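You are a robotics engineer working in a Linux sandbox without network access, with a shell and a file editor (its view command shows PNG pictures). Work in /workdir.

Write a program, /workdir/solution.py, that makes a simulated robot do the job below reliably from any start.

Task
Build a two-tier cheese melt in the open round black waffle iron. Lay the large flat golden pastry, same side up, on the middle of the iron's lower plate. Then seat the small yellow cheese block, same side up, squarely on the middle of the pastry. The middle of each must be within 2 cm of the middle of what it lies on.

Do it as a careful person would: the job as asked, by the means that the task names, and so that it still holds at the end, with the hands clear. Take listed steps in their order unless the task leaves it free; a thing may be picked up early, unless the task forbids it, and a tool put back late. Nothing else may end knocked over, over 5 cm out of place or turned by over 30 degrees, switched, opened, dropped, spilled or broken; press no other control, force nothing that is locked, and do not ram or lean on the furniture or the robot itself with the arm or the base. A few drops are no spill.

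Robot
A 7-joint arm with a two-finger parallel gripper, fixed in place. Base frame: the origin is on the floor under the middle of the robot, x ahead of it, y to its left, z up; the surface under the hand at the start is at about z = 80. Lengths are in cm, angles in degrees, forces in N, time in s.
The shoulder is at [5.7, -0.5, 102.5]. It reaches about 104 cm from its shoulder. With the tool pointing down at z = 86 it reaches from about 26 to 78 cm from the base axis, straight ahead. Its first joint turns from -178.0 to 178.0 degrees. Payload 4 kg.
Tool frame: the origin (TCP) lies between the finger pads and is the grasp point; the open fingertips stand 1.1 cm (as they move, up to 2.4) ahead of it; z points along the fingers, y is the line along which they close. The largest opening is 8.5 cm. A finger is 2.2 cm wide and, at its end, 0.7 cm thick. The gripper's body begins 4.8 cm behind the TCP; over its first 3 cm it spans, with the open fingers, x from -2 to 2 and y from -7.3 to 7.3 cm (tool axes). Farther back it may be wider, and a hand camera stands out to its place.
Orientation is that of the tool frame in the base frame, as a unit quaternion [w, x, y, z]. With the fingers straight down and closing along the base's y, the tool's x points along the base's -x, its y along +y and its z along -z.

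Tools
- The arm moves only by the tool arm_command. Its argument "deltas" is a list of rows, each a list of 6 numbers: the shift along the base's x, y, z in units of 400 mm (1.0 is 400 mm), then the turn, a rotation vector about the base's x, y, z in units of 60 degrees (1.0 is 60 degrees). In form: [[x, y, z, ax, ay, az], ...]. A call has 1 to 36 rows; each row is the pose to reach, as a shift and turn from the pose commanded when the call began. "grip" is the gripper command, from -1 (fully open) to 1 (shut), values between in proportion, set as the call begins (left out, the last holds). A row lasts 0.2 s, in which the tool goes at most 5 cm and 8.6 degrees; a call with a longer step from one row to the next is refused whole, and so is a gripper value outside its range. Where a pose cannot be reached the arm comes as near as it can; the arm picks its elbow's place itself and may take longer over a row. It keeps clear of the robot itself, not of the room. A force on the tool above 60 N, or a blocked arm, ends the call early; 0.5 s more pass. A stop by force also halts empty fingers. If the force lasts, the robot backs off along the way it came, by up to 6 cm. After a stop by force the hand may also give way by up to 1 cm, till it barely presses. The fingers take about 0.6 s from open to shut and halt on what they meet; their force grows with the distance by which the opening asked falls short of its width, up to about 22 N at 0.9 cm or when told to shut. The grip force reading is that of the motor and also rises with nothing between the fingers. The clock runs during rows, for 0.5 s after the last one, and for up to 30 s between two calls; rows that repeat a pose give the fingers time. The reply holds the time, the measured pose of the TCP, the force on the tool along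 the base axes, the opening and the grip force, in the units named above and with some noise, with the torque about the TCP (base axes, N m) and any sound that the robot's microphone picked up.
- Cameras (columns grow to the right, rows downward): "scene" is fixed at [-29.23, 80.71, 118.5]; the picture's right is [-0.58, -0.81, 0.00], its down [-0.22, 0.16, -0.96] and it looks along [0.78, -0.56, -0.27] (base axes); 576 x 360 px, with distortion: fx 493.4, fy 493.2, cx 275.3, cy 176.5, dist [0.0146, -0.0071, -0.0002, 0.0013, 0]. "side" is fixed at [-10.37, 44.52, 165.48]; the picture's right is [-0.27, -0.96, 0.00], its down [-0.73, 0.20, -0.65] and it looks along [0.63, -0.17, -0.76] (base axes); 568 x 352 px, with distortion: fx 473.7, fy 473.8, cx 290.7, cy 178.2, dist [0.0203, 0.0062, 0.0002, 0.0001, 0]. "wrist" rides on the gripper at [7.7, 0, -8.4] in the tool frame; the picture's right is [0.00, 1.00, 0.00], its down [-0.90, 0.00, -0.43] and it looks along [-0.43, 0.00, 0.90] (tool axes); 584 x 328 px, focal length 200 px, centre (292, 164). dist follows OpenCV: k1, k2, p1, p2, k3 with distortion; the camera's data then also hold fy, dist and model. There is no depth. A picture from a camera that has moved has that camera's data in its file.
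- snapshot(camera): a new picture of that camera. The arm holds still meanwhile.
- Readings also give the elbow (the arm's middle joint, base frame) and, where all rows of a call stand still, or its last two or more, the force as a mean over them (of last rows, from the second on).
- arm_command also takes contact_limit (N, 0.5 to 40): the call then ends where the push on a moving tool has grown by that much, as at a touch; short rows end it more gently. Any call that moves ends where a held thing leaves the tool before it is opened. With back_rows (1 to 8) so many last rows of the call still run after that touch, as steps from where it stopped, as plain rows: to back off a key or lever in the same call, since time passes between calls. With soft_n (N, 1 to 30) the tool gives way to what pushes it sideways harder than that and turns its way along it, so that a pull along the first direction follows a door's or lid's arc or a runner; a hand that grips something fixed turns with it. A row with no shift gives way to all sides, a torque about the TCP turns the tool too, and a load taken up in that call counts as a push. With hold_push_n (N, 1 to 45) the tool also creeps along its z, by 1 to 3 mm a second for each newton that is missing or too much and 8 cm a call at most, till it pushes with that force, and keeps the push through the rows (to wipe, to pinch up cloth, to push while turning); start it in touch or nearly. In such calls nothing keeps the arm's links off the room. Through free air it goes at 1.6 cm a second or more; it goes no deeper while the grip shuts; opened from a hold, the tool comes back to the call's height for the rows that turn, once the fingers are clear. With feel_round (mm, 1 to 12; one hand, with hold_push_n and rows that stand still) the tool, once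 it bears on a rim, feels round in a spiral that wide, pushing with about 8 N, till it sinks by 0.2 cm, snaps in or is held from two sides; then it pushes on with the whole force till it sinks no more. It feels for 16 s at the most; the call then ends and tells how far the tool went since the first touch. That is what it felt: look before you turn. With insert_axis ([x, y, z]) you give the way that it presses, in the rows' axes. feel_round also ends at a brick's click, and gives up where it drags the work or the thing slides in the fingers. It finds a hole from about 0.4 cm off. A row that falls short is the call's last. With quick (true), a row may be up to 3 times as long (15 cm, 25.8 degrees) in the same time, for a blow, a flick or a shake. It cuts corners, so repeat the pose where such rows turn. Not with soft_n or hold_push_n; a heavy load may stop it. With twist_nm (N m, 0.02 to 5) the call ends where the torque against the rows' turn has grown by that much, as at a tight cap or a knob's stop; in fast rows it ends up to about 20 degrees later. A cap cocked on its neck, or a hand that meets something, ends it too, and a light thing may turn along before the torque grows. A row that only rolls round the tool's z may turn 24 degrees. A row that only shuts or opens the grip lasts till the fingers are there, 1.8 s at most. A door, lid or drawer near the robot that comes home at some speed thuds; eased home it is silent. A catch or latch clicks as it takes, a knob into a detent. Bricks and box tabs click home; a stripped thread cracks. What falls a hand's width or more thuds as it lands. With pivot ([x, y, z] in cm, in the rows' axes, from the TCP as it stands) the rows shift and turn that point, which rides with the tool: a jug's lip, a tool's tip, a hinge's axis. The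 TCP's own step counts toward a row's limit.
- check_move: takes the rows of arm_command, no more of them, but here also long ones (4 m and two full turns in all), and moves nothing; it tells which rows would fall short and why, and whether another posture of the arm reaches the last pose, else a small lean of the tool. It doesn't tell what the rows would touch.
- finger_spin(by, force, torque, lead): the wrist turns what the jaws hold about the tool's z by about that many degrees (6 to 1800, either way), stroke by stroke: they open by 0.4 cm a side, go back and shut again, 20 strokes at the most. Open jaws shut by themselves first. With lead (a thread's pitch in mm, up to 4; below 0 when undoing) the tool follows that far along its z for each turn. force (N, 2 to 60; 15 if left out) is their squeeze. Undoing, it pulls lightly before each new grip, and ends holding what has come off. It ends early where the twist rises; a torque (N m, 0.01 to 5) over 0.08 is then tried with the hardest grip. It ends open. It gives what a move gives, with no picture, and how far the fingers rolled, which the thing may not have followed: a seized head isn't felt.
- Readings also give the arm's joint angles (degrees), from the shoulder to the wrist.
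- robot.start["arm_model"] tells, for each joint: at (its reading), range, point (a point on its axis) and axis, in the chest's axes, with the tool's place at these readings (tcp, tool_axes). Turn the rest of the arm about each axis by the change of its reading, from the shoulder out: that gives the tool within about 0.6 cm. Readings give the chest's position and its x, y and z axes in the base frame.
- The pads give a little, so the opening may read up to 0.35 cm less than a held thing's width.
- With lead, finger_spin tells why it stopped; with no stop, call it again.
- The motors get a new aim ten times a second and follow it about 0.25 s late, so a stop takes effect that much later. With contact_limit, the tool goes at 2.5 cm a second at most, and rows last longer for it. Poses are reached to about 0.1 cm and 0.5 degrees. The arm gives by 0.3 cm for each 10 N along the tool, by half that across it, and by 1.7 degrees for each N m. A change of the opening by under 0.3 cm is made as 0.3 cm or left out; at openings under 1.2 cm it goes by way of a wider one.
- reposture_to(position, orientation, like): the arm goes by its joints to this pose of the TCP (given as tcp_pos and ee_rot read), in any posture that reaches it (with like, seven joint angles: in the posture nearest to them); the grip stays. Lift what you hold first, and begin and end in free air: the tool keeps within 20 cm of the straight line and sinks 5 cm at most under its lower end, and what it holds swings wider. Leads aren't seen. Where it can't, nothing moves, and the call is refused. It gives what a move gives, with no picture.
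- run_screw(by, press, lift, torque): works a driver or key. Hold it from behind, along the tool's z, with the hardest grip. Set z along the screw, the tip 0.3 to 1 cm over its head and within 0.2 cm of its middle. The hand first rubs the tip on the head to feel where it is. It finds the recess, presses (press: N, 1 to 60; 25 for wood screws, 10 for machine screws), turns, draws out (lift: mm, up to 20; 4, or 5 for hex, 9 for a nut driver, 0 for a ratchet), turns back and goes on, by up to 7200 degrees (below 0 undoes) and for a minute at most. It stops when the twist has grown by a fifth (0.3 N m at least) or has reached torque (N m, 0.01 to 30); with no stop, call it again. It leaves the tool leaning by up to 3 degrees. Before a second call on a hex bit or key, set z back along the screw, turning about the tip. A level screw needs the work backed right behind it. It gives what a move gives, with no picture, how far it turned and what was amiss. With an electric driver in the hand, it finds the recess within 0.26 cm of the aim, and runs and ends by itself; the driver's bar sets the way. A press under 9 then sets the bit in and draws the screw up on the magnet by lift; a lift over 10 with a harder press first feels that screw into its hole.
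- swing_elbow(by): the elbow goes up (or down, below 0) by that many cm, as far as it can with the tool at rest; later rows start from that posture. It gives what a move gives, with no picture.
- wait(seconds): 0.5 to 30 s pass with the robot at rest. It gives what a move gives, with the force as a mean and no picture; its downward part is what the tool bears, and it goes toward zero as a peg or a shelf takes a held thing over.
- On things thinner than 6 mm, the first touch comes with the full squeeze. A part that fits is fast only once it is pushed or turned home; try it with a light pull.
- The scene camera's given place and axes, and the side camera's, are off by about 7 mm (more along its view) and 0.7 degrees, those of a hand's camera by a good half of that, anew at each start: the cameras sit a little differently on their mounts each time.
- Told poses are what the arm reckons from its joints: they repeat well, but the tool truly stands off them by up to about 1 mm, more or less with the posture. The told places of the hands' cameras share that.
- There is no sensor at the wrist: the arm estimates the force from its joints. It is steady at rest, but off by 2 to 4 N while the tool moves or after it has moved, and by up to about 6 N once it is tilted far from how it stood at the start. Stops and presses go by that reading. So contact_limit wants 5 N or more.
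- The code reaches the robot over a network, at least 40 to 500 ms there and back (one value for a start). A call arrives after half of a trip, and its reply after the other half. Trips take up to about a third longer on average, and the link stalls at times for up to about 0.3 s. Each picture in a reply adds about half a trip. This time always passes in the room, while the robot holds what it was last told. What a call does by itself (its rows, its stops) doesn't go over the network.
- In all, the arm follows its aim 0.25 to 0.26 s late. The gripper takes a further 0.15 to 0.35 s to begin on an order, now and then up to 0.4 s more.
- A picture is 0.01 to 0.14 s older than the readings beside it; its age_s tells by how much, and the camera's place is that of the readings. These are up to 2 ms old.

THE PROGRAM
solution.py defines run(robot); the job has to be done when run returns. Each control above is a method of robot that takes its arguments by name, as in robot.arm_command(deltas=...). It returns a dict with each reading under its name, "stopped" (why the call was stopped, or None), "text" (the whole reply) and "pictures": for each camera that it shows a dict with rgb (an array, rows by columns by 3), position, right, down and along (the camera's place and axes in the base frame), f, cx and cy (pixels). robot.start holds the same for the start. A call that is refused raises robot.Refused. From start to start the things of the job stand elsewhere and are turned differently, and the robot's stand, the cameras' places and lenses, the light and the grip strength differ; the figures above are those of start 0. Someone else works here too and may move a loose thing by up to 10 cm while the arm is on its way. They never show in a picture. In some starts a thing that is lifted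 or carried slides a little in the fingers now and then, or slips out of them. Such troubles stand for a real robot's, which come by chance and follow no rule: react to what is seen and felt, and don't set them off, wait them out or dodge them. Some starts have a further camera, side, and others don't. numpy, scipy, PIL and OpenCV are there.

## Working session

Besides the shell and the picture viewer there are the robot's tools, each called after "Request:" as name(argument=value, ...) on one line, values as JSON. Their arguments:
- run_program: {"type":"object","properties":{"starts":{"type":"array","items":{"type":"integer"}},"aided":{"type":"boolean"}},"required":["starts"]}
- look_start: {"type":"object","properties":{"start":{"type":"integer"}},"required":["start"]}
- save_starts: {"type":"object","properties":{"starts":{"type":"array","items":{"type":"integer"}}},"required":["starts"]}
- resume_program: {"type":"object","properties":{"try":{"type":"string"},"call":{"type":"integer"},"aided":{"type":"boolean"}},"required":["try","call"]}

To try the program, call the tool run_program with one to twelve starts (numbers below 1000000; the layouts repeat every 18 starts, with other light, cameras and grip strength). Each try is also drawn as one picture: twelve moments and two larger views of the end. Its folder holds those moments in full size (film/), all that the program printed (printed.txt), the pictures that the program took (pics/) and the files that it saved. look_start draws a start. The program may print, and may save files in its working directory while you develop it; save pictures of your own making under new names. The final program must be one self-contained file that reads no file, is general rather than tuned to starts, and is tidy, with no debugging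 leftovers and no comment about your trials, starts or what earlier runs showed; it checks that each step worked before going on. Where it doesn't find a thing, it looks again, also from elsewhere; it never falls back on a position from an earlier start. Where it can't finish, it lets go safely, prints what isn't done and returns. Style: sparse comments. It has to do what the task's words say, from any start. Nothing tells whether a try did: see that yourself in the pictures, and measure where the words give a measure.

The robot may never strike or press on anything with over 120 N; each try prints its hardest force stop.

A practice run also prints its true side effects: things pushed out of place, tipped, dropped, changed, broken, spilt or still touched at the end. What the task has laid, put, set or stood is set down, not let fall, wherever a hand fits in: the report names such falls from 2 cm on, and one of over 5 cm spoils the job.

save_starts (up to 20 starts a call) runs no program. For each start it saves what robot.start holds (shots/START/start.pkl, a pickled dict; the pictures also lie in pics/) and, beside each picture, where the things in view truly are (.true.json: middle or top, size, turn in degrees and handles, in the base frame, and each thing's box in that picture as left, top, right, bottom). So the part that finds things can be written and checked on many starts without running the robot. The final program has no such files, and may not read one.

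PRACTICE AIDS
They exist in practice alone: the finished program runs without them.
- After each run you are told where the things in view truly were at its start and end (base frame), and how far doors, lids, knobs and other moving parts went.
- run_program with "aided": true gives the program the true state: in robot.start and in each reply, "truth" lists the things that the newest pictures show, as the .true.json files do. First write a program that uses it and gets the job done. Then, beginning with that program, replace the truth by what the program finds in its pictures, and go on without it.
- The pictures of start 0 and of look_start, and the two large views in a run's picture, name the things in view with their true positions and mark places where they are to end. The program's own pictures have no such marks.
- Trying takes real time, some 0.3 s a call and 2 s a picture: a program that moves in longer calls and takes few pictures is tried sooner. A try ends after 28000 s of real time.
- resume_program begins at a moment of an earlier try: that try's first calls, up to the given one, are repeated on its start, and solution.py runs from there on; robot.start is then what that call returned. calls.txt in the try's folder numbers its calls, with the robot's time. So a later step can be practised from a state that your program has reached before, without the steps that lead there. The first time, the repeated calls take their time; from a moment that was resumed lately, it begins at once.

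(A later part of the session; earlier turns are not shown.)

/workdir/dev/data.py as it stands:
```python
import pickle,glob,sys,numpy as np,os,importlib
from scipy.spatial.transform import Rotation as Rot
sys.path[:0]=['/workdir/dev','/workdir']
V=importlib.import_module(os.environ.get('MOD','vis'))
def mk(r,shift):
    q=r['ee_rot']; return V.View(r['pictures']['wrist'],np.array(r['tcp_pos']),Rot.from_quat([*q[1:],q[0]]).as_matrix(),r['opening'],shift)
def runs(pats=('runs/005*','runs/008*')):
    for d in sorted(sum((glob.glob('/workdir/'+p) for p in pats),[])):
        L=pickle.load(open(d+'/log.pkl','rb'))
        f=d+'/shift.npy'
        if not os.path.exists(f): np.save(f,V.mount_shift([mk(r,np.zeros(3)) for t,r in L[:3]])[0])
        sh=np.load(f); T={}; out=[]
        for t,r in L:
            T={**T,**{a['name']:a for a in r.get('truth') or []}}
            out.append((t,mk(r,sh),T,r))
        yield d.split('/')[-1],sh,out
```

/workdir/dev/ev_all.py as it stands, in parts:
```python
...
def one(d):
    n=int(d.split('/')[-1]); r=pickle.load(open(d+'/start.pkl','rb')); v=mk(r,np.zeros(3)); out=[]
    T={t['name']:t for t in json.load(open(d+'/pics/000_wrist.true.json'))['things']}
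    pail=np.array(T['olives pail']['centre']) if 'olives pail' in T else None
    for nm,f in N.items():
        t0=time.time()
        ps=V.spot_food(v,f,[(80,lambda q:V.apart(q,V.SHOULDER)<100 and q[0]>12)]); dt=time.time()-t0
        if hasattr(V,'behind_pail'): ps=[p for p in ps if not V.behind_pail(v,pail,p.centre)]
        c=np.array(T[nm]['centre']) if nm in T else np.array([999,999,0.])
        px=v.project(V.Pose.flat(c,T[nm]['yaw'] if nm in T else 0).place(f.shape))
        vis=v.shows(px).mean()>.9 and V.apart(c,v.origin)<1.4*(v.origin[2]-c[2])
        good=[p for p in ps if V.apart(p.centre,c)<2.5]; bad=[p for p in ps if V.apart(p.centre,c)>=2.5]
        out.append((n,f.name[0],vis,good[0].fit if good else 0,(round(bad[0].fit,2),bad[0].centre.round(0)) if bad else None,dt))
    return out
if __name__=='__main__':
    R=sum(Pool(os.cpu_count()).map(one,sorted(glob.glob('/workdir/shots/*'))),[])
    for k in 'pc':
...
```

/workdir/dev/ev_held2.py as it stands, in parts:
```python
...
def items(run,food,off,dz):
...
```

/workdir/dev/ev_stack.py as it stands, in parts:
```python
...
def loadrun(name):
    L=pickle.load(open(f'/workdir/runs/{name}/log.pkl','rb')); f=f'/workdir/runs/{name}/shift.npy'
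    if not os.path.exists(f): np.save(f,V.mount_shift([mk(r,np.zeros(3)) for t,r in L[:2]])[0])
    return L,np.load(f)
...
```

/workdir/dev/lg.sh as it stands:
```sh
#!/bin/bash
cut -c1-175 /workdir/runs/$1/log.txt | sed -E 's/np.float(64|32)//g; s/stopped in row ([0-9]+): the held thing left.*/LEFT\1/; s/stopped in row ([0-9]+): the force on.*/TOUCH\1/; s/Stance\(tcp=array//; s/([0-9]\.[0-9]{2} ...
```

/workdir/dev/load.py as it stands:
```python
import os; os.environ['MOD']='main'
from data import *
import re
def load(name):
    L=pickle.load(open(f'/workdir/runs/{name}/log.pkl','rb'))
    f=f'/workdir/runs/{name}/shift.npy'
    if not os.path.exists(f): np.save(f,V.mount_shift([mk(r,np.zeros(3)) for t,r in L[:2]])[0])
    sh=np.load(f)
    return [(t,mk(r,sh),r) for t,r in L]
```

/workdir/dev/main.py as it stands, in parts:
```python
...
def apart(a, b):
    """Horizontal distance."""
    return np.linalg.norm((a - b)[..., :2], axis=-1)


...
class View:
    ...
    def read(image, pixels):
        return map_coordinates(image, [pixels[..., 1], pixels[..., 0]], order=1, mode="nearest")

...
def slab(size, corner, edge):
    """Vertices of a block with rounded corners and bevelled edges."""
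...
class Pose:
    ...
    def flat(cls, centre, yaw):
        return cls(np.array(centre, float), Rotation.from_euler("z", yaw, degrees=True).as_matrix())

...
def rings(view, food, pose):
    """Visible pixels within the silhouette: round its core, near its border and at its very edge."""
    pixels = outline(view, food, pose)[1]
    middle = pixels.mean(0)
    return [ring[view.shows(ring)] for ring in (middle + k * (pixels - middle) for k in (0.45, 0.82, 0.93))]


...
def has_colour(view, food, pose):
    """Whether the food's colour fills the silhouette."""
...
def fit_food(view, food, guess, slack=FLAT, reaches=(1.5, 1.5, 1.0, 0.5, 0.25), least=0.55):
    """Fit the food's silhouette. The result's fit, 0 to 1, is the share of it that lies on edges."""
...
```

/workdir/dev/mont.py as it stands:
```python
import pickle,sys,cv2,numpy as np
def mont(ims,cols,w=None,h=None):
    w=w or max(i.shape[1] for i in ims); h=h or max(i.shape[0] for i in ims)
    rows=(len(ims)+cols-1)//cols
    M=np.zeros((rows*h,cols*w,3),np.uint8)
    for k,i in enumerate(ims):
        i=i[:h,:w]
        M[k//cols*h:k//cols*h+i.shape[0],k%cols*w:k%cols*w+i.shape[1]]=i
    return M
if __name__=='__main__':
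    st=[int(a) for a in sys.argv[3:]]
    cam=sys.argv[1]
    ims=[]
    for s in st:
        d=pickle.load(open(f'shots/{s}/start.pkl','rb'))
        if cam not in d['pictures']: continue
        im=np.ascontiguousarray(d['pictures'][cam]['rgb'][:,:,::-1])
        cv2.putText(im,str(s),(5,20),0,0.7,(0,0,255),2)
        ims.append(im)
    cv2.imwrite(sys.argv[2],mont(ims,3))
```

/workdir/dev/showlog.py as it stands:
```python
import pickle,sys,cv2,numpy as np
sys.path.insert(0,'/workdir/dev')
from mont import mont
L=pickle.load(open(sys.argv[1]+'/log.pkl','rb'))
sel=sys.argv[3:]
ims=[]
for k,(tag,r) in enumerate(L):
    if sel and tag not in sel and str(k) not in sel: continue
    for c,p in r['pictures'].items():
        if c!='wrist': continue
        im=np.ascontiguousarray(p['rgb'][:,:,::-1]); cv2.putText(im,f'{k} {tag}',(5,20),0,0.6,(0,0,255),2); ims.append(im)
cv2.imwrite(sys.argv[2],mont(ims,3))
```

Request:
run_program(starts=[300,301,302,303,304,305,306,307,308])

```text
start 300: the program ran to its end; ended at 134 s after 84 calls; force stops 0; side effects: none; picture: runs/030_start300/film.png
truly, at the start (base frame, cm): cheese pastry middle [45.4, 74.8, 81.1], turned -90.0 degrees; waffle iron plate top [63.5, 31.5, 84.1], turned -90.0 degrees; yellow cheese block middle [35.6, 41.7, 81.7], turned 145.0 degrees; white cheese piece middle [35.0, 19.0, 81.5], turned -90.0 degrees
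truly, at the end (base frame, cm): cheese pastry middle [63.8, 31.5, 85.2], turned 180.0 degrees; waffle iron plate top [63.5, 31.5, 84.1], turned -90.0 degrees; yellow cheese block middle [35.6, 41.7, 81.7], turned 144.0 degrees; white cheese piece middle [35.0, 19.0, 81.5], turned -90.0 degrees; waffle iron middle [62.9, 31.5, 83.0], turned -90.0 degrees; olive tongs arm middle [64.7, 53.5, 88.8], turned to -0.0 degrees (shut 0.0, open 7.0); olives pail middle [66.0, 51.8, 87.5], turned -28.0 degrees; waffle iron lid middle [72.9, 31.5, 95.5], turned to 84.0 degrees (shut 0.0, open 84.0); olive tongs middle [66.6, 55.4, 90.7], turned -85.0 degrees; waffle iron plug middle [33.8, 33.5, 55.1], turned 115.0 degrees; grill plug middle [31.6, 19.5, 59.3], turned -116.0 degrees; grill tray middle [57.2, 0.9, 82.2], slid to 0.0 (shut 0.0, open 19.0); party grill middle [61.5, 1.0, 84.6], turned -86.0 degrees
truly, parts that move: waffle iron lid turns from 0 (shut) to 84 (open) degrees: 84 at the start, 84 to 84 on the way, 84 at the end; olive tongs arm turns from 0 (shut) to 7 (open) degrees: -0 at the start, -0 to -0 on the way, -0 at the end; grill tray slides from 0 (shut) to 190 (open) mm: 0 at the start, 0 to 0 on the way, 0 at the end; pail handle turns from 0 (shut) to 234 (open) degrees: -0 at the start, -0 to -0 on the way, -0 at the end; tongs arm turns from 0 (shut) to 15 (open) degrees: -0 at the start, -0 to -0 on the way, -0 at the end
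Stopped: the way with the cheese block is blocked or out of reach.
The pastry is in place.
The cheese block is NOT in place.

start 301: the program ran to its end; ended at 95 s after 69 calls; force stops 0; side effects: none; picture: runs/030_start301/film.png
truly, at the start (base frame, cm): cheese pastry middle [30.6, 69.4, 81.1], turned -90.0 degrees; waffle iron plate top [58.5, 26.5, 84.1], turned -90.0 degrees; yellow cheese block middle [31.8, 33.1, 81.7], turned -34.0 degrees; white cheese piece middle [30.0, 14.0, 81.5], turned -90.0 degrees
truly, at the end (base frame, cm): cheese pastry middle [58.5, 26.5, 85.2], turned -179.0 degrees; waffle iron plate top [58.5, 26.5, 84.1], turned -90.0 degrees; yellow cheese block middle [58.3, 26.4, 87.9], turned 2.0 degrees; waffle iron lid middle [67.9, 26.5, 95.5], turned to 84.0 degrees (shut 0.0, open 84.0); waffle iron middle [57.9, 26.5, 83.0], turned -90.0 degrees; olive tongs arm middle [59.7, 48.5, 88.8], turned to -0.0 degrees (shut 0.0, open 7.0); olives pail middle [61.0, 46.8, 87.5], turned -28.0 degrees; white cheese piece middle [30.0, 14.0, 81.5], turned -90.0 degrees; olive tongs middle [61.6, 50.4, 90.7], turned -85.0 degrees; party grill middle [56.5, -4.0, 84.6], turned -86.0 degrees; grill tray middle [52.2, -4.1, 82.2], slid to 0.0 (shut 0.0, open 19.0)
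truly, parts that move: olive tongs arm turns from 0 (shut) to 7 (open) degrees: -0 at the start, -0 to -0 on the way, -0 at the end; waffle iron lid turns from 0 (shut) to 84 (open) degrees: 84 at the start, 84 to 84 on the way, 84 at the end; grill tray slides from 0 (shut) to 190 (open) mm: 0 at the start, 0 to 0 on the way, 0 at the end; pail handle turns from 0 (shut) to 234 (open) degrees: -0 at the start, -0 to -0 on the way, -0 at the end
The pastry is in place.
The cheese block is in place.

start 302: the program ran to its end; ended at 111 s after 71 calls; force stops 0; side effects: none; picture: runs/030_start302/film.png
truly, at the start (base frame, cm): cheese pastry middle [39.8, 69.9, 81.1], turned -90.0 degrees; waffle iron plate top [58.5, 26.5, 84.1], turned -90.0 degrees; yellow cheese block middle [27.9, 35.3, 81.7], turned -60.0 degrees
truly, at the end (base frame, cm): cheese pastry middle [58.4, 26.4, 85.2], turned -180.0 degrees; waffle iron plate top [58.5, 26.5, 84.1], turned -90.0 degrees; yellow cheese block middle [58.2, 26.3, 87.9], turned 0.0 degrees; waffle iron lid middle [67.9, 26.5, 95.5], turned to 84.0 degrees (shut 0.0, open 84.0); waffle iron middle [57.9, 26.5, 83.0], turned -90.0 degrees; olive tongs arm middle [59.7, 48.5, 88.8], turned to -0.0 degrees (shut 0.0, open 7.0); olives pail middle [61.0, 46.8, 87.5], turned -28.0 degrees; white cheese piece middle [30.0, 14.0, 81.5], turned -90.0 degrees; olive tongs middle [61.6, 50.4, 90.7], turned -85.0 degrees; party grill middle [56.5, -4.0, 84.6], turned -86.0 degrees; grill tray middle [52.2, -4.1, 82.2], slid to 0.0 (shut 0.0, open 19.0)
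truly, parts that move: olive tongs arm turns from 0 (shut) to 7 (open) degrees: -0 at the start, -0 to -0 on the way, -0 at the end; waffle iron lid turns from 0 (shut) to 84 (open) degrees: 84 at the start, 84 to 84 on the way, 84 at the end; grill tray slides from 0 (shut) to 190 (open) mm: 0 at the start, 0 to 0 on the way, 0 at the end; pail handle turns from 0 (shut) to 234 (open) degrees: -0 at the start, -0 to -0 on the way, -0 at the end; tongs arm turns from 0 (shut) to 15 (open) degrees: -0 at the start, -0 to -0 on the way, -0 at the end
The pastry is in place.
The cheese block is in place.

start 303: the program ran to its end; ended at 97 s after 69 calls; force stops 0; side effects: none; picture: runs/030_start303/film.png
truly, at the start (base frame, cm): cheese pastry middle [34.7, 64.3, 81.1], turned -90.0 degrees; waffle iron plate top [58.5, 26.5, 84.1], turned -90.0 degrees; yellow cheese block middle [25.4, 34.2, 81.7], turned 164.0 degrees; waffle iron lid middle [67.9, 26.5, 95.5], turned to 84.0 degrees (shut 0.0, open 84.0); waffle iron middle [57.8, 26.5, 83.0], turned -90.0 degrees; party grill middle [56.5, -4.0, 84.6], turned -86.0 degrees; grill tray middle [52.2, -4.0, 82.2], slid to 0.0 (shut 0.0, open 19.0); white cheese piece middle [30.0, 14.0, 81.5], turned -90.0 degrees; olive tongs arm middle [59.7, 48.5, 88.8], turned to -0.0 degrees (shut 0.0, open 7.0); olives pail middle [61.0, 46.8, 87.5], turned -28.0 degrees; olive tongs middle [61.6, 50.4, 90.7], turned -85.0 degrees
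truly, at the end (base frame, cm): cheese pastry middle [58.7, 26.4, 85.2], turned 2.0 degrees; waffle iron plate top [58.5, 26.5, 84.1], turned -90.0 degrees; yellow cheese block middle [58.7, 26.3, 87.9], turned -178.0 degrees; waffle iron lid middle [67.9, 26.5, 95.5], turned to 84.0 degrees (shut 0.0, open 84.0); waffle iron middle [57.8, 26.5, 83.0], turned -90.0 degrees; olive tongs arm middle [59.7, 48.5, 88.8], turned to -0.0 degrees (shut 0.0, open 7.0); white cheese piece middle [30.0, 14.0, 81.5], turned -90.0 degrees; olives pail middle [61.0, 46.8, 87.5], turned -28.0 degrees; olive tongs middle [61.6, 50.4, 90.7], turned -85.0 degrees; party grill middle [56.5, -4.0, 84.6], turned -86.0 degrees; grill tray middle [52.2, -4.0, 82.2], slid to 0.0 (shut 0.0, open 19.0)
truly, parts that move: waffle iron lid turns from 0 (shut) to 84 (open) degrees: 84 at the start, 84 to 84 on the way, 84 at the end; grill tray slides from 0 (shut) to 190 (open) mm: 0 at the start, 0 to 0 on the way, 0 at the end; olive tongs arm turns from 0 (shut) to 7 (open) degrees: -0 at the start, -0 to -0 on the way, -0 at the end
The pastry is in place.
The cheese block is in place.

start 304: the program ran to its end; ended at 113 s after 74 calls; force stops 0; side effects: none; picture: runs/030_start304/film.png
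truly, at the start (base frame, cm): cheese pastry middle [43.0, 50.9, 81.1], turned -90.0 degrees; waffle iron plate top [63.5, 26.5, 84.1], turned -90.0 degrees; yellow cheese block middle [41.9, 16.9, 81.7], turned -56.0 degrees; party grill middle [61.5, -4.0, 84.6], turned -86.0 degrees; grill tray middle [57.2, -4.1, 82.2], slid to 0.0 (shut 0.0, open 19.0); white cheese piece middle [35.0, 14.0, 81.5], turned -90.0 degrees; waffle iron lid middle [72.9, 26.5, 95.5], turned to 84.0 degrees (shut 0.0, open 84.0); waffle iron middle [62.9, 26.5, 83.0], turned -90.0 degrees
truly, at the end (base frame, cm): cheese pastry middle [63.6, 26.6, 85.2], turned 1.0 degrees; waffle iron plate top [63.5, 26.5, 84.1], turned -90.0 degrees; yellow cheese block middle [63.3, 26.7, 87.9], turned 2.0 degrees; waffle iron lid middle [72.9, 26.5, 95.5], turned to 84.0 degrees (shut 0.0, open 84.0); waffle iron middle [62.9, 26.5, 83.0], turned -90.0 degrees; olive tongs arm middle [64.7, 48.5, 88.8], turned to -0.0 degrees (shut 0.0, open 7.0); olives pail middle [66.0, 46.8, 87.5], turned -28.0 degrees; white cheese piece middle [35.0, 14.0, 81.5], turned -90.0 degrees; olive tongs middle [66.6, 50.4, 90.7], turned -85.0 degrees; party grill middle [61.5, -4.0, 84.6], turned -86.0 degrees; grill tray middle [57.2, -4.1, 82.2], slid to 0.0 (shut 0.0, open 19.0)
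truly, parts that move: grill tray slides from 0 (shut) to 190 (open) mm: 0 at the start, 0 to 0 on the way, 0 at the end; waffle iron lid turns from 0 (shut) to 84 (open) degrees: 84 at the start, 84 to 84 on the way, 84 at the end; olive tongs arm turns from 0 (shut) to 7 (open) degrees: -0 at the start, -0 to -0 on the way, -0 at the end
The pastry is in place.
The cheese block is in place.

start 305: the program ran to its end; ended at 197 s after 114 calls; force stops 0; side effects: none; picture: runs/030_start305/film.png
truly, at the start (base frame, cm): cheese pastry middle [37.9, 76.4, 81.1], turned -90.0 degrees; waffle iron plate top [63.5, 31.5, 84.1], turned -90.0 degrees; yellow cheese block middle [42.8, 37.6, 81.7], turned -147.0 degrees; white cheese piece middle [35.0, 19.0, 81.5], turned -90.0 degrees; waffle iron middle [62.9, 31.5, 83.0], turned -90.0 degrees; olive tongs arm middle [64.7, 53.5, 88.8], turned to -0.0 degrees (shut 0.0, open 7.0); waffle iron lid middle [72.9, 31.5, 95.5], turned to 84.0 degrees (shut 0.0, open 84.0); olives pail middle [66.0, 51.8, 87.5], turned -28.0 degrees; olive tongs middle [66.6, 55.4, 90.7], turned -85.0 degrees
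truly, at the end (base frame, cm): cheese pastry middle [63.5, 31.7, 85.2], turned -178.0 degrees; waffle iron plate top [63.5, 31.5, 84.1], turned -90.0 degrees; yellow cheese block middle [63.4, 31.5, 87.9], turned -88.0 degrees; waffle iron lid middle [72.9, 31.5, 95.5], turned to 84.0 degrees (shut 0.0, open 84.0); waffle iron middle [62.9, 31.5, 83.0], turned -90.0 degrees; olive tongs arm middle [64.7, 53.5, 88.8], turned to -0.0 degrees (shut 0.0, open 7.0); white cheese piece middle [35.0, 19.0, 81.5], turned -90.0 degrees; olives pail middle [66.0, 51.8, 87.5], turned -28.0 degrees; olive tongs middle [66.6, 55.4, 90.7], turned -85.0 degrees; party grill middle [61.5, 1.0, 84.6], turned -86.0 degrees; grill tray middle [57.2, 0.9, 82.2], slid to 0.0 (shut 0.0, open 19.0)
truly, parts that move: olive tongs arm turns from 0 (shut) to 7 (open) degrees: -0 at the start, -0 to -0 on the way, -0 at the end; waffle iron lid turns from 0 (shut) to 84 (open) degrees: 84 at the start, 84 to 84 on the way, 84 at the end; grill tray slides from 0 (shut) to 190 (open) mm: 0 at the start, 0 to 0 on the way, 0 at the end; pail handle turns from 0 (shut) to 234 (open) degrees: -0 at the start, -0 to -0 on the way, -0 at the end; grill switch turns from -26 (shut) to 26 (open) degrees: -26 at the start, -26 to -26 on the way, -26 at the end
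Picking up again: the pastry slipped out of the fingers.
The pastry is in place.
The cheese block is in place.

start 306: the program ran to its end; ended at 108 s after 73 calls; force stops 0; side effects: none; picture: runs/030_start306/film.png
truly, at the start (base frame, cm): cheese pastry middle [42.9, 62.6, 81.1], turned -90.0 degrees; waffle iron plate top [58.5, 26.5, 84.1], turned -90.0 degrees; yellow cheese block middle [34.9, 22.7, 81.7], turned -2.0 degrees; white cheese piece middle [30.0, 14.0, 81.5], turned -90.0 degrees; olive tongs arm middle [59.7, 48.5, 88.8], turned to -0.0 degrees (shut 0.0, open 7.0); waffle iron middle [57.8, 26.5, 83.0], turned -90.0 degrees; olive tongs middle [61.6, 50.4, 90.7], turned -85.0 degrees; olives pail middle [61.0, 46.8, 87.5], turned -28.0 degrees; waffle iron lid middle [67.9, 26.5, 95.5], turned to 84.0 degrees (shut 0.0, open 84.0)
truly, at the end (base frame, cm): cheese pastry middle [58.3, 26.6, 85.2], turned -177.0 degrees; waffle iron plate top [58.5, 26.5, 84.1], turned -90.0 degrees; yellow cheese block middle [58.4, 26.6, 87.9], turned 2.0 degrees; waffle iron lid middle [67.9, 26.5, 95.5], turned to 84.0 degrees (shut 0.0, open 84.0); waffle iron middle [57.8, 26.5, 83.0], turned -90.0 degrees; olive tongs arm middle [59.7, 48.5, 88.8], turned to -0.0 degrees (shut 0.0, open 7.0); olives pail middle [61.0, 46.8, 87.5], turned -28.0 degrees; white cheese piece middle [30.0, 14.0, 81.5], turned -90.0 degrees; olive tongs middle [61.6, 50.4, 90.7], turned -85.0 degrees; party grill middle [56.5, -4.0, 84.6], turned -86.0 degrees; grill tray middle [52.2, -4.0, 82.2], slid to 0.0 (shut 0.0, open 19.0)
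truly, parts that move: olive tongs arm turns from 0 (shut) to 7 (open) degrees: -0 at the start, -0 to -0 on the way, -0 at the end; waffle iron lid turns from 0 (shut) to 84 (open) degrees: 84 at the start, 84 to 84 on the way, 84 at the end; grill tray slides from 0 (shut) to 190 (open) mm: 0 at the start, 0 to 0 on the way, 0 at the end
The pastry is in place.
The cheese block is in place.

start 307: the program ran to its end; ended at 91 s after 69 calls; force stops 0; side effects: none; picture: runs/030_start307/film.png
truly, at the start (base frame, cm): cheese pastry middle [33.0, 70.9, 81.1], turned -90.0 degrees; waffle iron plate top [63.5, 26.5, 84.1], turned -90.0 degrees; yellow cheese block middle [36.6, 35.1, 81.7], turned 14.0 degrees; white cheese piece middle [35.0, 14.0, 81.5], turned -90.0 degrees
truly, at the end (base frame, cm): cheese pastry middle [63.7, 26.6, 85.2], turned -179.0 degrees; waffle iron plate top [63.5, 26.5, 84.1], turned -90.0 degrees; yellow cheese block middle [63.6, 26.6, 87.9], turned 2.0 degrees; waffle iron lid middle [72.9, 26.5, 95.5], turned to 84.0 degrees (shut 0.0, open 84.0); waffle iron middle [62.9, 26.5, 83.0], turned -90.0 degrees; olive tongs arm middle [64.7, 48.5, 88.8], turned to -0.0 degrees (shut 0.0, open 7.0); white cheese piece middle [35.0, 14.0, 81.5], turned -90.0 degrees; olives pail middle [66.0, 46.8, 87.5], turned -28.0 degrees; olive tongs middle [66.6, 50.4, 90.7], turned -85.0 degrees; party grill middle [61.5, -4.0, 84.6], turned -86.0 degrees; grill tray middle [57.2, -4.1, 82.2], slid to 0.0 (shut 0.0, open 19.0)
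truly, parts that move: olive tongs arm turns from 0 (shut) to 7 (open) degrees: -0 at the start, -0 to -0 on the way, -0 at the end; waffle iron lid turns from 0 (shut) to 84 (open) degrees: 84 at the start, 84 to 84 on the way, 84 at the end; grill tray slides from 0 (shut) to 190 (open) mm: 0 at the start, 0 to 0 on the way, 0 at the end; pail handle turns from 0 (shut) to 234 (open) degrees: -0 at the start, -0 to -0 on the way, -0 at the end
The pastry is in place.
The cheese block is in place.

start 308: the program ran to its end; ended at 96 s after 70 calls; force stops 0; side effects: none; picture: runs/030_start308/film.png
truly, at the start (base frame, cm): cheese pastry middle [45.0, 49.3, 81.1], turned -90.0 degrees; waffle iron plate top [63.5, 26.5, 84.1], turned -90.0 degrees; yellow cheese block middle [32.9, 27.9, 81.7], turned -115.0 degrees; white cheese piece middle [35.0, 14.0, 81.5], turned -90.0 degrees; waffle iron middle [62.8, 26.5, 83.0], turned -90.0 degrees; waffle iron lid middle [72.9, 26.5, 95.5], turned to 84.0 degrees (shut 0.0, open 84.0); party grill middle [61.5, -4.0, 84.6], turned -86.0 degrees; grill tray middle [57.2, -4.0, 82.2], slid to 0.0 (shut 0.0, open 19.0); olive tongs arm middle [64.7, 48.5, 88.8], turned to -0.0 degrees (shut 0.0, open 7.0); olives pail middle [66.0, 46.8, 87.5], turned -28.0 degrees; olive tongs middle [66.6, 50.4, 90.7], turned -85.0 degrees
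truly, at the end (base frame, cm): cheese pastry middle [63.7, 26.6, 85.2], turned 1.0 degrees; waffle iron plate top [63.5, 26.5, 84.1], turned -90.0 degrees; yellow cheese block middle [63.5, 26.6, 87.9], turned -89.0 degrees; waffle iron lid middle [72.9, 26.5, 95.5], turned to 84.0 degrees (shut 0.0, open 84.0); waffle iron middle [62.8, 26.5, 83.0], turned -90.0 degrees; olive tongs arm middle [64.7, 48.5, 88.8], turned to -0.0 degrees (shut 0.0, open 7.0); olives pail middle [66.0, 46.8, 87.5], turned -28.0 degrees; white cheese piece middle [35.0, 14.0, 81.5], turned -90.0 degrees; olive tongs middle [66.6, 50.4, 90.7], turned -85.0 degrees; party grill middle [61.5, -4.0, 84.6], turned -86.0 degrees; grill tray middle [57.2, -4.0, 82.2], slid to 0.0 (shut 0.0, open 19.0)
truly, parts that move: waffle iron lid turns from 0 (shut) to 84 (open) degrees: 84 at the start, 84 to 84 on the way, 84 at the end; grill tray slides from 0 (shut) to 190 (open) mm: 0 at the start, 0 to 0 on the way, 0 at the end; olive tongs arm turns from 0 (shut) to 7 (open) degrees: -0 at the start, -0 to -0 on the way, -0 at the end
The pastry is in place.
The cheese block is in place.
```

```bash
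cd /workdir; dev/lg.sh 030_start300 | grep -v "steady_grip\|  pic" | sed -n 68,112p | cut -c1-150; echo; dev/lg.sh 030_start305 | grep  "choose\|LEFT\|TOUCH\|REACH\|sag\|spot " | cut -c1-130 | head -50
```

```text
    spot cheese block [35.32 41.92 81.75] yaw -124.0 tilt 0 fit 0.98
    choose_grasp ([35.32, 41.92, 82.5 ]), yaw=(-213.95), lean=0)
travel 80.9 [35.4, 41.92, 93.48] F [2.1, 1.3, 0.8] o 7.05 0.1 j7 44.8  
    spot cheese block [35.4  41.84 81.75] yaw -124.4 tilt 0 fit 0.93
    choose_grasp ([35.4 , 41.84, 82.5 ]), yaw=(-214.38), lean=0)
grip 82.8 [35.4, 41.91, 93.49] F [2.0, 1.4, 0.8] o 7.05 0.0 j7 44.9  
descend 86.2 [35.34, 41.86, 87.48] F [1.9, 3.8, -1.0] o 7.05 0.1 j7 41.6  
    spot cheese block [35.6  41.8  81.75] yaw -36.3 tilt 0 fit 0.83
descend 89.9 [35.58, 41.78, 82.52] F [2.3, 0.1, 0.9] o 7.05 0.0 j7 38.1  
    spot cheese block [35.58 41.78 81.75] yaw 145.4 tilt 0 fit 0.94
grip 92.1 [35.57, 41.78, 82.51] F [2.2, 0.0, 0.7] o 5.33 0.0 j7 38.0  
grip 94.4 [35.56, 41.78, 82.52] F [2.2, 0.1, 0.8] o 4.45 20.9 j7 38.0  
carry 98.3 [35.59, 41.75, 84.02] F [0.7, 0.8, -0.5] o 4.45 19.9 j7 38.6  
    spot_held [35.75 41.61 83.25] yaw 143.7 tilt 2 fit 0.96
    check_hold sag 0.10 off [ 0.19  0.02 -0.  ]
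carry 99.9 [35.61, 41.81, 87.86] F [1.9, 0.5, -1.6] o 4.45 19.9 j7 40.3  
    spot_held [35.67 41.8  86.9 ] yaw 143.7 tilt 2 fit 0.96
    check_hold sag 0.25 off [ 0.03 -0.03  0.19]
carry 105.6 [39.34, 35.28, 87.75] F [1.9, 1.0, -1.6] o 4.45 20.8 j7 175.3  REACH
    spot_held [39.37 35.36 86.99] yaw -78.0 tilt 1 fit 0.99
    check_hold sag 0.03 off [ 0.05  0.05 -0.02]
carry 107.0 [39.26, 35.27, 87.77] F [2.5, 0.4, 0.3] o 4.45 20.6 j7 175.6  REACH
    spot_held [39.25 35.34 87.  ] yaw -77.2 tilt 1 fit 0.99
    check_hold sag 0.05 off [0.05 0.   0.  ]
carry 108.4 [39.16, 35.23, 87.86] F [3.5, 0.1, 0.0] o 4.45 20.4 j7 175.4  REACH
    spot_held [39.17 35.29 87.05] yaw -77.4 tilt 1 fit 0.99
    check_hold sag 0.08 off [0.04 0.02 0.04]
carry 109.8 [39.03, 35.21, 87.83] F [1.1, 0.8, 0.9] o 4.45 20.8 j7 175.4  REACH
    spot_held [39.06 35.28 87.04] yaw -77.1 tilt 2 fit 0.99
    check_hold sag 0.09 off [0.04 0.04 0.02]
carry 111.2 [39.0, 35.11, 87.8] F [1.8, 1.2, -0.1] o 4.45 21.0 j7 175.2  REACH
    spot_held [38.97 35.18 87.01] yaw -77.0 tilt 2 fit 0.99
    check_hold sag 0.08 off [ 0.06 -0.02  0.02]
carry 112.6 [38.89, 35.08, 87.78] F [1.6, 1.1, -1.2] o 4.45 20.5 j7 175.3  
    spot_held [38.89 35.18 87.01] yaw -76.9 tilt 1 fit 1.00
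    check_hold sag 0.03 off [0.08 0.02 0.  ]
carry 117.8 [35.64, 41.79, 87.79] F [2.8, 0.8, -0.9] o 4.45 20.8 j7 41.0  
    spot_held [35.75 41.8  86.9 ] yaw 143.5 tilt 3 fit 0.97
    check_hold sag 0.24 off [ 0.06 -0.06  0.12]
set_down 119.2 [35.55, 41.79, 87.82] F [1.9, 0.4, -0.3] o 4.45 20.3 j7 40.9  
set_down 121.8 [35.59, 41.82, 83.77] F [1.2, 1.1, -0.2] o 4.45 20.3 j7 39.6  
set_down 124.3 [35.57, 41.81, 82.55] F [3.0, 1.3, -0.4] o 4.45 20.4 j7 38.9  
grip 126.1 [35.57, 41.81, 82.55] F [3.1, 1.0, 0.0] o 7.08 0.1 j7 38.9  
grip 127.9 [35.57, 41.81, 82.55] F [3.0, 1.3, 0.1] o 8.53 0.0 j7 38.9  
travel 133.4 [39.17, 35.41, 96.64] F [3.3, 1.3, -0.9] o 8.53 0.0 j7 175.4  REACH

    spot pastry [37.9  75.53 81.1 ] yaw 88.9 tilt 0 fit 0.97
    spot cheese block [42.72 37.28 81.75] yaw 32.2 tilt 0 fit 0.95
    choose_grasp ([37.9 , 75.35, 82.32]), yaw=(-91.08), lean=30)
    spot pastry [37.78 76.48 81.1 ] yaw 89.9 tilt 0 fit 0.97
    choose_grasp ([37.78, 76.29, 82.32]), yaw=(-90.09), lean=30)
    spot pastry [37.82 76.45 81.1 ] yaw 90.1 tilt 0 fit 0.96
    spot pastry [37.88 76.52 81.1 ] yaw 90.4 tilt 0 fit 0.93
    check_hold sag 0.71 off [-0.12 -0.18  0.17]
    check_hold sag 0.72 off [-0.17 -0.22  0.16]
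carry 39.0 [39.25, 58.58, 87.96] F [-0.4, -0.6, -0.5] o 5.88 0.0 j7 20.7 LEFT7
    spot pastry [41.04 67.82 81.1 ] yaw 61.9 tilt 0 fit 0.97
    choose_grasp ([40.95, 67.65, 82.32]), yaw=(-118.09), lean=30)
    spot pastry [41.05 67.76 81.1 ] yaw 61.0 tilt 0 fit 0.87
    choose_grasp ([40.96, 67.6 , 82.32]), yaw=(-119.03), lean=30)
    spot pastry [41.07 67.72 81.1 ] yaw 61.2 tilt 0 fit 0.88
    spot pastry [41.13 67.76 81.1 ] yaw 61.9 tilt 0 fit 0.91
    check_hold sag 0.46 off [-0.03 -0.23  0.2 ]
    check_hold sag 1.00 off [-0.29 -0.11  0.35]
    check_hold sag 0.51 off [-0.13  0.12  0.33]
    check_hold sag 0.30 off [-0.07  0.04  0.25]
    check_hold sag 0.41 off [ 0.03  0.05 -0.01]
    check_hold sag 0.21 off [ 0.01  0.12 -0.08]
    spot pastry [63.48 31.56 85.2 ] yaw 2.0 tilt 0 fit 0.98
    choose_grasp ([42.72, 37.28, 82.5 ]), yaw=(32.16), lean=0)
    spot cheese block None
    spot cheese block None
    spot cheese block None
    spot cheese block None
    spot cheese block None
    spot cheese block None
    spot cheese block None
    spot cheese block None
    spot cheese block None
    spot cheese block None
    spot cheese block None
    spot cheese block [42.8  37.47 81.75] yaw -148.7 tilt 0 fit 0.96
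    choose_grasp ([42.8 , 37.47, 82.5 ]), yaw=(-58.70), lean=0)
    spot cheese block [42.78 37.52 81.75] yaw -147.1 tilt 0 fit 0.98
    choose_grasp ([42.78, 37.52, 82.5 ]), yaw=(-57.12), lean=0)
    spot cheese block [42.77 37.53 81.75] yaw -147.0 tilt 0 fit 0.98
    spot cheese block [42.86 37.56 81.75] yaw 34.2 tilt 0 fit 0.96
    check_hold sag 0.11 off [ 0.02 -0.06  0.11]
    check_hold sag 0.11 off [-0.06 -0.08  0.12]
    check_hold sag 0.20 off [-0.05 -0.1   0.14]
    check_hold sag 0.20 off [-0.05 -0.1   0.14]
    check_hold sag 0.20 off [-0.05 -0.1   0.14]
    check_hold sag 0.20 off [-0.05 -0.1   0.14]
    check_hold sag 0.06 off [ 0.03  0.   -0.04]
    spot pastry [63.44 31.56 85.2 ] yaw 1.8 tilt 0 fit 0.97
    spot cheese block [63.53 31.34 87.95] yaw 92.2 tilt 0 fit 0.98
```

```bash
cd /workdir; dev/lg.sh 030_start300 | grep -v "steady_grip\|  pic" | sed -n 58,70p | cut -c1-150; python3 - <<'E'
import pickle
L=pickle.load(open('/workdir/runs/030_start300/log.pkl','rb'))
for k,(t,r) in enumerate(L):
    if k>=11 and k<24 or k<2: print(k,t,r['tcp_pos'],r['joint angles'],r['elbow'])
print([ (j['range']) for j in L[0][1]['arm_model']['joints']] if 'joints' in L[0][1]['arm_model'] else L[0][1]['arm_model'])
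E
dev/lg.sh 030_start305 | grep -B2 "cheese block None" | grep pic | head -12 | tr '\n' ' '
```

```text
travel 68.8 [41.49, 31.76, 100.01] F [1.1, -2.3, 1.0] o 8.53 0.0 j7 175.4  REACH
    refine_iron Iron(centre=array([63.49, 31.52, 84.1 ]), heading=(-0.5))
    spot pastry [63.58 31.49 85.2 ] yaw -0.2 tilt 0 fit 0.97
    choose_grasp ([35.53, 41.59, 82.5 ]), yaw=(-34.91), lean=0)
travel 70.3 [41.25, 31.94, 99.91] F [1.5, -1.4, 0.3] o 8.53 0.1 j7 175.4  REACH
    spot cheese block [35.33 41.93 81.75] yaw -122.9 tilt 0 fit 0.93
    choose_grasp ([35.33, 41.93, 82.5 ]), yaw=(-32.86), lean=0)
grip 72.7 [41.26, 31.93, 99.92] F [1.4, -1.4, 0.3] o 7.05 0.1 j7 175.4  
descend 73.9 [40.83, 32.19, 99.57] F [0.8, -0.9, -1.6] o 7.05 0.0 j7 175.5  REACH
descend 75.4 [40.37, 32.44, 99.18] F [1.8, -0.8, -1.1] o 7.05 0.1 j7 175.1  REACH
    spot cheese block [35.32 41.92 81.75] yaw -124.0 tilt 0 fit 0.98
    choose_grasp ([35.32, 41.92, 82.5 ]), yaw=(-213.95), lean=0)
travel 80.9 [35.4, 41.92, 93.48] F [2.1, 1.3, 0.8] o 7.05 0.1 j7 44.8  
0 start [10.27, 36.17, 108.74] [82.7, 7.3, -0.4, 91.1, 0.1, 81.6, 96.9] [7.2, 5.22, 144.18]
1 overviews [32.88, 35.09, 115.99] [59.4, 18.0, 11.0, 64.0, -3.4, 98.2, 130.6] [13.19, 11.01, 142.51]
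11 check_hold [41.47, 31.64, 87.86] [53.2, 33.5, -19.0, 124.9, -89.0, -52.0, 32.7] [20.29, 18.1, 137.72]
12 check_hold [44.53, 31.54, 89.84] [49.2, 31.2, -18.1, 121.7, -90.9, -49.1, 40.2] [20.6, 16.0, 138.58]
13 check_hold [57.47, 31.41, 89.83] [38.3, 36.7, -13.1, 107.6, -89.3, -39.7, 55.6] [26.0, 15.09, 136.29]
14 check_hold [62.94, 31.59, 90.42] [34.1, 39.4, -12.6, 99.5, -93.0, -36.4, 65.1] [28.3, 14.39, 135.11]
15 inspect [41.49, 31.76, 100.01] [3.5, 87.2, -139.0, 95.0, -97.2, -117.3, 175.4] [48.0, 0.9, 105.01]
16 aim [41.25, 31.94, 99.91] [4.0, 86.9, -138.6, 94.8, -97.3, -117.5, 175.4] [48.01, 1.3, 105.2]
17 descend [40.37, 32.44, 99.18] [4.9, 87.0, -137.4, 95.6, -97.6, -117.2, 175.1] [47.99, 2.01, 105.1]
18 aim [35.4, 41.92, 93.48] [19.4, 63.6, -89.9, 81.2, -115.9, -93.9, 44.8] [41.69, 11.3, 121.81]
19 descend [35.34, 41.86, 87.48] [18.8, 68.3, -86.8, 85.9, -112.1, -88.7, 41.6] [43.19, 11.4, 118.61]
20 descend [35.58, 41.78, 82.52] [18.3, 72.1, -83.8, 89.1, -108.0, -84.1, 38.1] [44.19, 11.49, 116.0]
21 check_hold [35.59, 41.75, 84.02] [18.3, 70.7, -84.5, 88.5, -109.4, -85.0, 38.6] [43.9, 11.3, 116.99]
22 check_hold [35.61, 41.81, 87.86] [18.8, 68.0, -86.9, 85.5, -112.2, -89.0, 40.3] [43.11, 11.42, 118.9]
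23 check_hold [39.34, 35.28, 87.75] [14.2, 89.0, -117.3, 91.6, -91.9, -117.6, 175.3] [47.1, 8.91, 103.8]
{'at': [82.68, 7.25, -0.44, 91.05, 0.05, 81.65, 96.85], 'range': [[-175.0, 175.0], [-126.0, 126.0], [-175.0, 175.0], [2.0, 145.0], [-175.0, 175.0], [-117.0, 117.0], [-175.0, 175.0]], 'point': [[6.0, 0.0, -12.84], [6.53, -0.07, 0.0], [7.5, 2.48, 20.87], [7.21, 5.19, 41.74], [9.04, 25.75, 38.73], [10.28, 36.16, 37.2], [10.27, 36.17, 20.46]], 'axis': [[0.0, 0.0, 1.0], [-0.9918, 0.1275, 0.0], [-0.0161, -0.1252, -0.992], [-0.9928, 0.1198, 0.001], [-0.1184, -0.9824, 0.1444], [-0.9928, 0.1197, 0.0001], [0.0, -0.0008, 1.0]], 'slides': [False, False, False, False, False, False, False], 'tcp': [10.27, 36.18, 6.25], 'tool_axes': [[-1.0, 0.0003, 0.0], [0.0003, 1.0, 0.0008], [0.0, 0.0008, -1.0]]}
  pic 20 aim   pic 21 overviews   pic 22 overviews   pic 23 overviews   pic 24 overviews   pic 25 overviews   pic 26 overviews   pic 27 overviews   pic 28 overviews 
```

```bash
cd /workdir; python3 - <<'E'
import pickle,glob,numpy as np
for d in sorted(glob.glob('runs/029*')+glob.glob('runs/030*')):
    L=pickle.load(open(d+'/log.pkl','rb')); J=np.array([r['joint angles'] for t,r in L]); E=np.array([r['elbow'] for t,r in L])
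    print(d[5:],'j6 min',J[:,5].min(),'j5',J[:,4].min(),J[:,4].max(),'j3',J[:,2].min(),J[:,2].max(),'j7',J[:,6].min(),J[:,6].max(),'elbow z',E[:,2].min(),'end',J[-1].round().astype(int).tolist())
L=pickle.load(open('runs/030_start300/log.pkl','rb'))
for k,(t,r) in enumerate(L[2:12]): print(k+2,t,r['tcp_pos'],r['joint angles'])
E
dev/lg.sh 030_start300 | grep choose | head -3;  python3 dev/showlog.py runs/030_start305 /tmp/a.png 20 21 22 23 25 28; cd dev; python3 - <<'E'
from load import *
L=load('030_start305')
for k in (1,20,21,22,23,24,25,28):
    v=L[k][1]; p=V.Pose.flat([42.8,37.6,81.75],-147); core,b,e=V.rings(v,V.CHEESE,p)
    print(k,len(b),np.median(v.read(v.yellow,b)).round(2),np.median(v.read(v.orange,b)).round(2),v.read(v.clipped,b).mean().round(2),V.has_colour(v,V.CHEESE,p),round(V.fit_food(v,V.CHEESE,p).fit,2))
E
```

```text
029_start248 j6 min 16.8 j5 -33.3 22.9 j3 -6.5 49.5 j7 -75.4 156.8 elbow z 123.72 end [28, 38, 1, 60, -1, 82, 153]
029_start28 j6 min 36.3 j5 -41.0 1.2 j3 -3.1 24.1 j7 45.3 161.2 elbow z 115.01 end [21, 42, 1, 52, 0, 86, 159]
029_start37 j6 min 18.7 j5 -44.7 4.6 j3 -6.2 70.5 j7 -4.0 158.4 elbow z 125.79 end [25, 46, -1, 45, 0, 89, 154]
029_start39 j6 min 48.2 j5 -29.0 0.6 j3 -3.4 30.9 j7 34.4 156.2 elbow z 116.82 end [36, 42, 11, 54, -7, 85, 152]
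029_start42 j6 min 19.9 j5 -46.5 13.5 j3 -21.0 70.9 j7 -3.7 157.8 elbow z 121.69 end [19, 44, -17, 56, 12, 81, 150]
029_start45 j6 min 18.4 j5 -46.8 13.8 j3 -19.8 72.8 j7 -3.5 154.3 elbow z 122.6 end [19, 47, -18, 46, 13, 89, 148]
030_start300 j6 min -117.6 j5 -115.9 0.1 j3 -139.0 22.6 j7 32.7 175.6 elbow z 103.8 end [19, 67, -85, 86, -113, -87, 41]
030_start301 j6 min 18.3 j5 -46.4 0.0 j3 -0.4 75.0 j7 -11.5 158.6 elbow z 127.42 end [31, 38, 8, 61, -5, 82, 155]
030_start302 j6 min 17.5 j5 -37.8 5.7 j3 -27.3 72.7 j7 -17.2 162.3 elbow z 123.91 end [36, 38, 19, 61, -12, 82, 160]
030_start303 j6 min 40.2 j5 12.1 30.4 j3 -44.6 -13.3 j7 20.3 148.0 elbow z 117.62 end [10, 44, -41, 59, 27, 86, 136]
030_start304 j6 min 44.7 j5 27.4 48.0 j3 -82.0 -34.6 j7 17.5 141.0 elbow z 122.9 end [8, 55, -59, 44, 45, 97, 135]
030_start305 j6 min 22.2 j5 -37.3 11.0 j3 -19.7 65.3 j7 -19.3 170.9 elbow z 118.79 end [26, 51, -13, 37, 11, 93, 147]
030_start306 j6 min 18.2 j5 -42.0 0.0 j3 -0.2 74.3 j7 -15.5 164.6 elbow z 127.42 end [38, 39, 21, 61, -13, 83, 161]
030_start307 j6 min 17.4 j5 -46.4 17.7 j3 -22.8 69.5 j7 -2.6 152.0 elbow z 125.28 end [19, 46, -18, 46, 13, 88, 148]
030_start308 j6 min 39.0 j5 9.5 29.2 j3 -40.7 -12.1 j7 29.8 143.0 elbow z 126.11 end [13, 50, -36, 45, 27, 91, 142]
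2 find_iron [52.49, 30.87, 106.94] [39.3, 35.5, 13.1, 52.8, -7.6, 92.5, 151.1]
3 aim [45.1, 74.36, 93.39] [59.8, 68.5, 22.6, 17.5, -38.3, 71.0, 36.6]
4 descend [45.33, 74.73, 87.32] [60.2, 70.4, 20.2, 24.7, -38.8, 62.9, 42.9]
5 aim [53.72, 75.92, 93.34] [52.2, 69.3, 14.7, 25.4, -48.7, 53.1, 52.7]
6 descend [53.94, 75.98, 87.19] [51.9, 72.3, 11.5, 30.1, -50.0, 46.6, 58.5]
7 descend [53.9, 75.97, 82.17] [51.2, 75.8, 8.8, 31.2, -51.0, 42.8, 63.1]
8 check_hold [53.9, 75.99, 83.77] [51.3, 74.6, 9.2, 30.9, -50.3, 44.0, 61.8]
9 check_hold [53.93, 75.96, 87.75] [51.4, 72.1, 10.4, 29.2, -48.5, 47.3, 58.1]
10 check_hold [41.91, 76.05, 88.26] [59.9, 58.6, 5.8, 59.4, -54.9, 29.9, 67.7]
11 check_hold [41.47, 31.64, 87.86] [53.2, 33.5, -19.0, 124.9, -89.0, -52.0, 32.7]
    choose_grasp ([45.38, 74.17, 82.32]), yaw=(-92.60), lean=30)
    choose_grasp ([45.32, 74.73, 82.32]), yaw=(-90.69), lean=30)
    choose_grasp ([53.89, 75.83, 82.24]), yaw=(-94.75), lean=46)
1 72 0.3 0.02 0.0 True 0.95
20 72 0.23 0.04 0.0 False 0.0
21 72 0.24 0.03 0.0 True 0.95
22 72 0.33 0.04 0.0 True 0.94
23 72 0.29 0.04 0.55 True 0.95
24 72 0.26 0.02 0.0 True 0.99
25 72 0.29 0.03 0.33 True 0.87
28 72 0.22 0.03 0.0 False 0.0
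```

View /tmp/a.png

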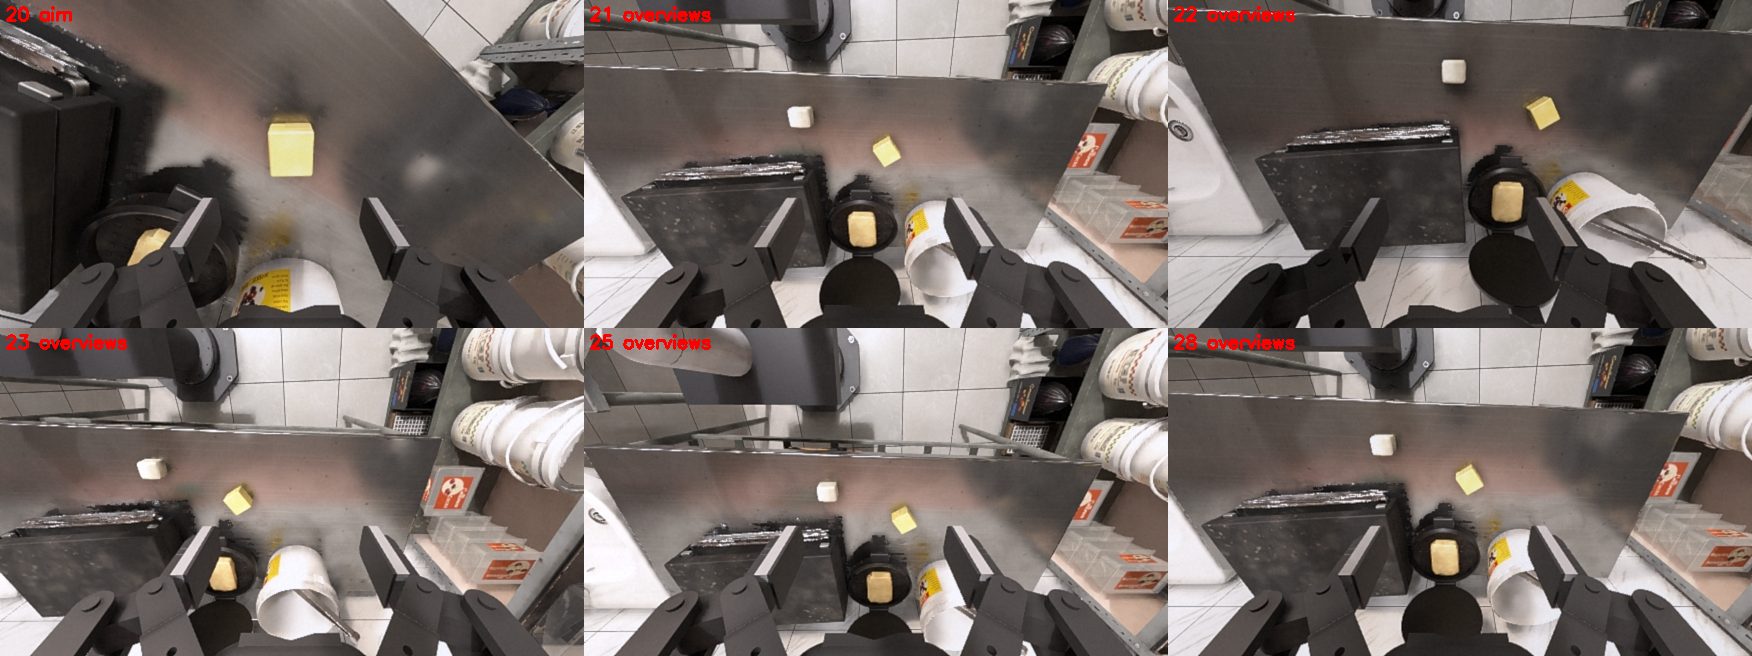

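```bash
cd /workdir/dev; cat > ev_hue2.py <<'E'
from ev_stack import *
import json,collections,re
R=collections.defaultdict(list)
WH=V.replace(V.CHEESE,shape=V.slab((4.5,4,3),.25,.2))
def add(k,name,v,f,c,yaw):
    p=V.Pose.flat(c,yaw); core,b,e=V.rings(v,f,p)
    if len(b)<60 or V.apart(p.centre,v.origin)>1.2*(v.origin[2]-c[2]): return
    s=b[v.read(v.clipped,b)<.5]
    if len(s)>len(b)/2: R[k].append((np.median(v.read(v.yellow,s)),np.median(v.read(v.orange,s)),name))
    else: R[k+'clip'].append((np.percentile(v.read(v.yellow,np.vstack([b,e])),85),0,name))
for d in glob.glob('/workdir/shots/*'):
    r=pickle.load(open(d+'/start.pkl','rb')); v=mk(r,np.zeros(3)); T={t['name']:t for t in json.load(open(d+'/pics/000_wrist.true.json'))['things']}
    for n,k,f in (('cheese pastry','p',V.PASTRY),('yellow cheese block','c',V.CHEESE),('white cheese piece','w',WH)):
        if n in T: add(k,d[15:],v,f,T[n]['centre'],T[n]['yaw'])
for d in glob.glob('/workdir/runs/029*')+glob.glob('/workdir/runs/03*'):
    L,sh=loadrun(d[14:]); k=0
    for line in open(d+'/log.txt'):
        m=re.match(r'\s+pic (\d+)',line)
        if m: k=int(m[1])
        m=re.match(r'\s+spot (pastry|cheese block) \[(.*)\] yaw (\S+) tilt 0 fit (\S+)',line)
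        if m and k>2 and float(m[4])>.85: add(m[1][0],f'{d[14:]}:{k}',mk(L[k][1],sh),V.PASTRY if m[1]=='pastry' else V.CHEESE,np.array(m[2].split(),float),float(m[3]))
import matplotlib; 
E
sed -i '$d' ev_hue2.py; cat >> ev_hue2.py <<'E'
for k,a in sorted(R.items()):
    y,o=np.array([x[:2] for x in a]).T; q=(0,2,10,50,90,98,100)
    print(k,len(a),'yellow',np.percentile(y,q),*(() if 'clip' in k else ('lemon',np.percentile(y-o,q),'ratio',np.percentile(o/np.maximum(y,.01),q))))
E
python3 ev_hue2.py; grep -h "stopped" ../runs/0*/calls.txt | head -3; head -5 ../runs/030_start300/calls.txt | cut -c1-200
```

```text
c 132 yellow [0.26 0.28 0.32 0.37 0.44 0.45 0.45] lemon [0.2  0.22 0.24 0.29 0.34 0.37 0.37] ratio [0.02 0.13 0.17 0.22 0.26 0.27 0.29]
cclip 47 yellow [0.18 0.19 0.34 0.41 0.45 0.49 0.51]
p 100 yellow [0.2  0.2  0.24 0.26 0.31 0.34 0.37] lemon [0.1  0.14 0.15 0.17 0.19 0.23 0.27] ratio [0.16 0.19 0.29 0.36 0.41 0.44 0.53]
pclip 36 yellow [0.25 0.26 0.27 0.28 0.31 0.36 0.41]
w 69 yellow [-0.01  0.02  0.02  0.04  0.05  0.07  0.1 ] lemon [-0.05 -0.02  0.01  0.02  0.04  0.05  0.05] ratio [0.13 0.15 0.19 0.4  0.77 1.52 3.58]
wclip 2 yellow [0.05 0.05 0.05 0.05 0.05 0.05 0.05]
1 2.6 s arm_command
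2 2.9 s snapshot
3 5.6 s arm_command
4 6.9 s arm_command
5 7.2 s snapshot
```

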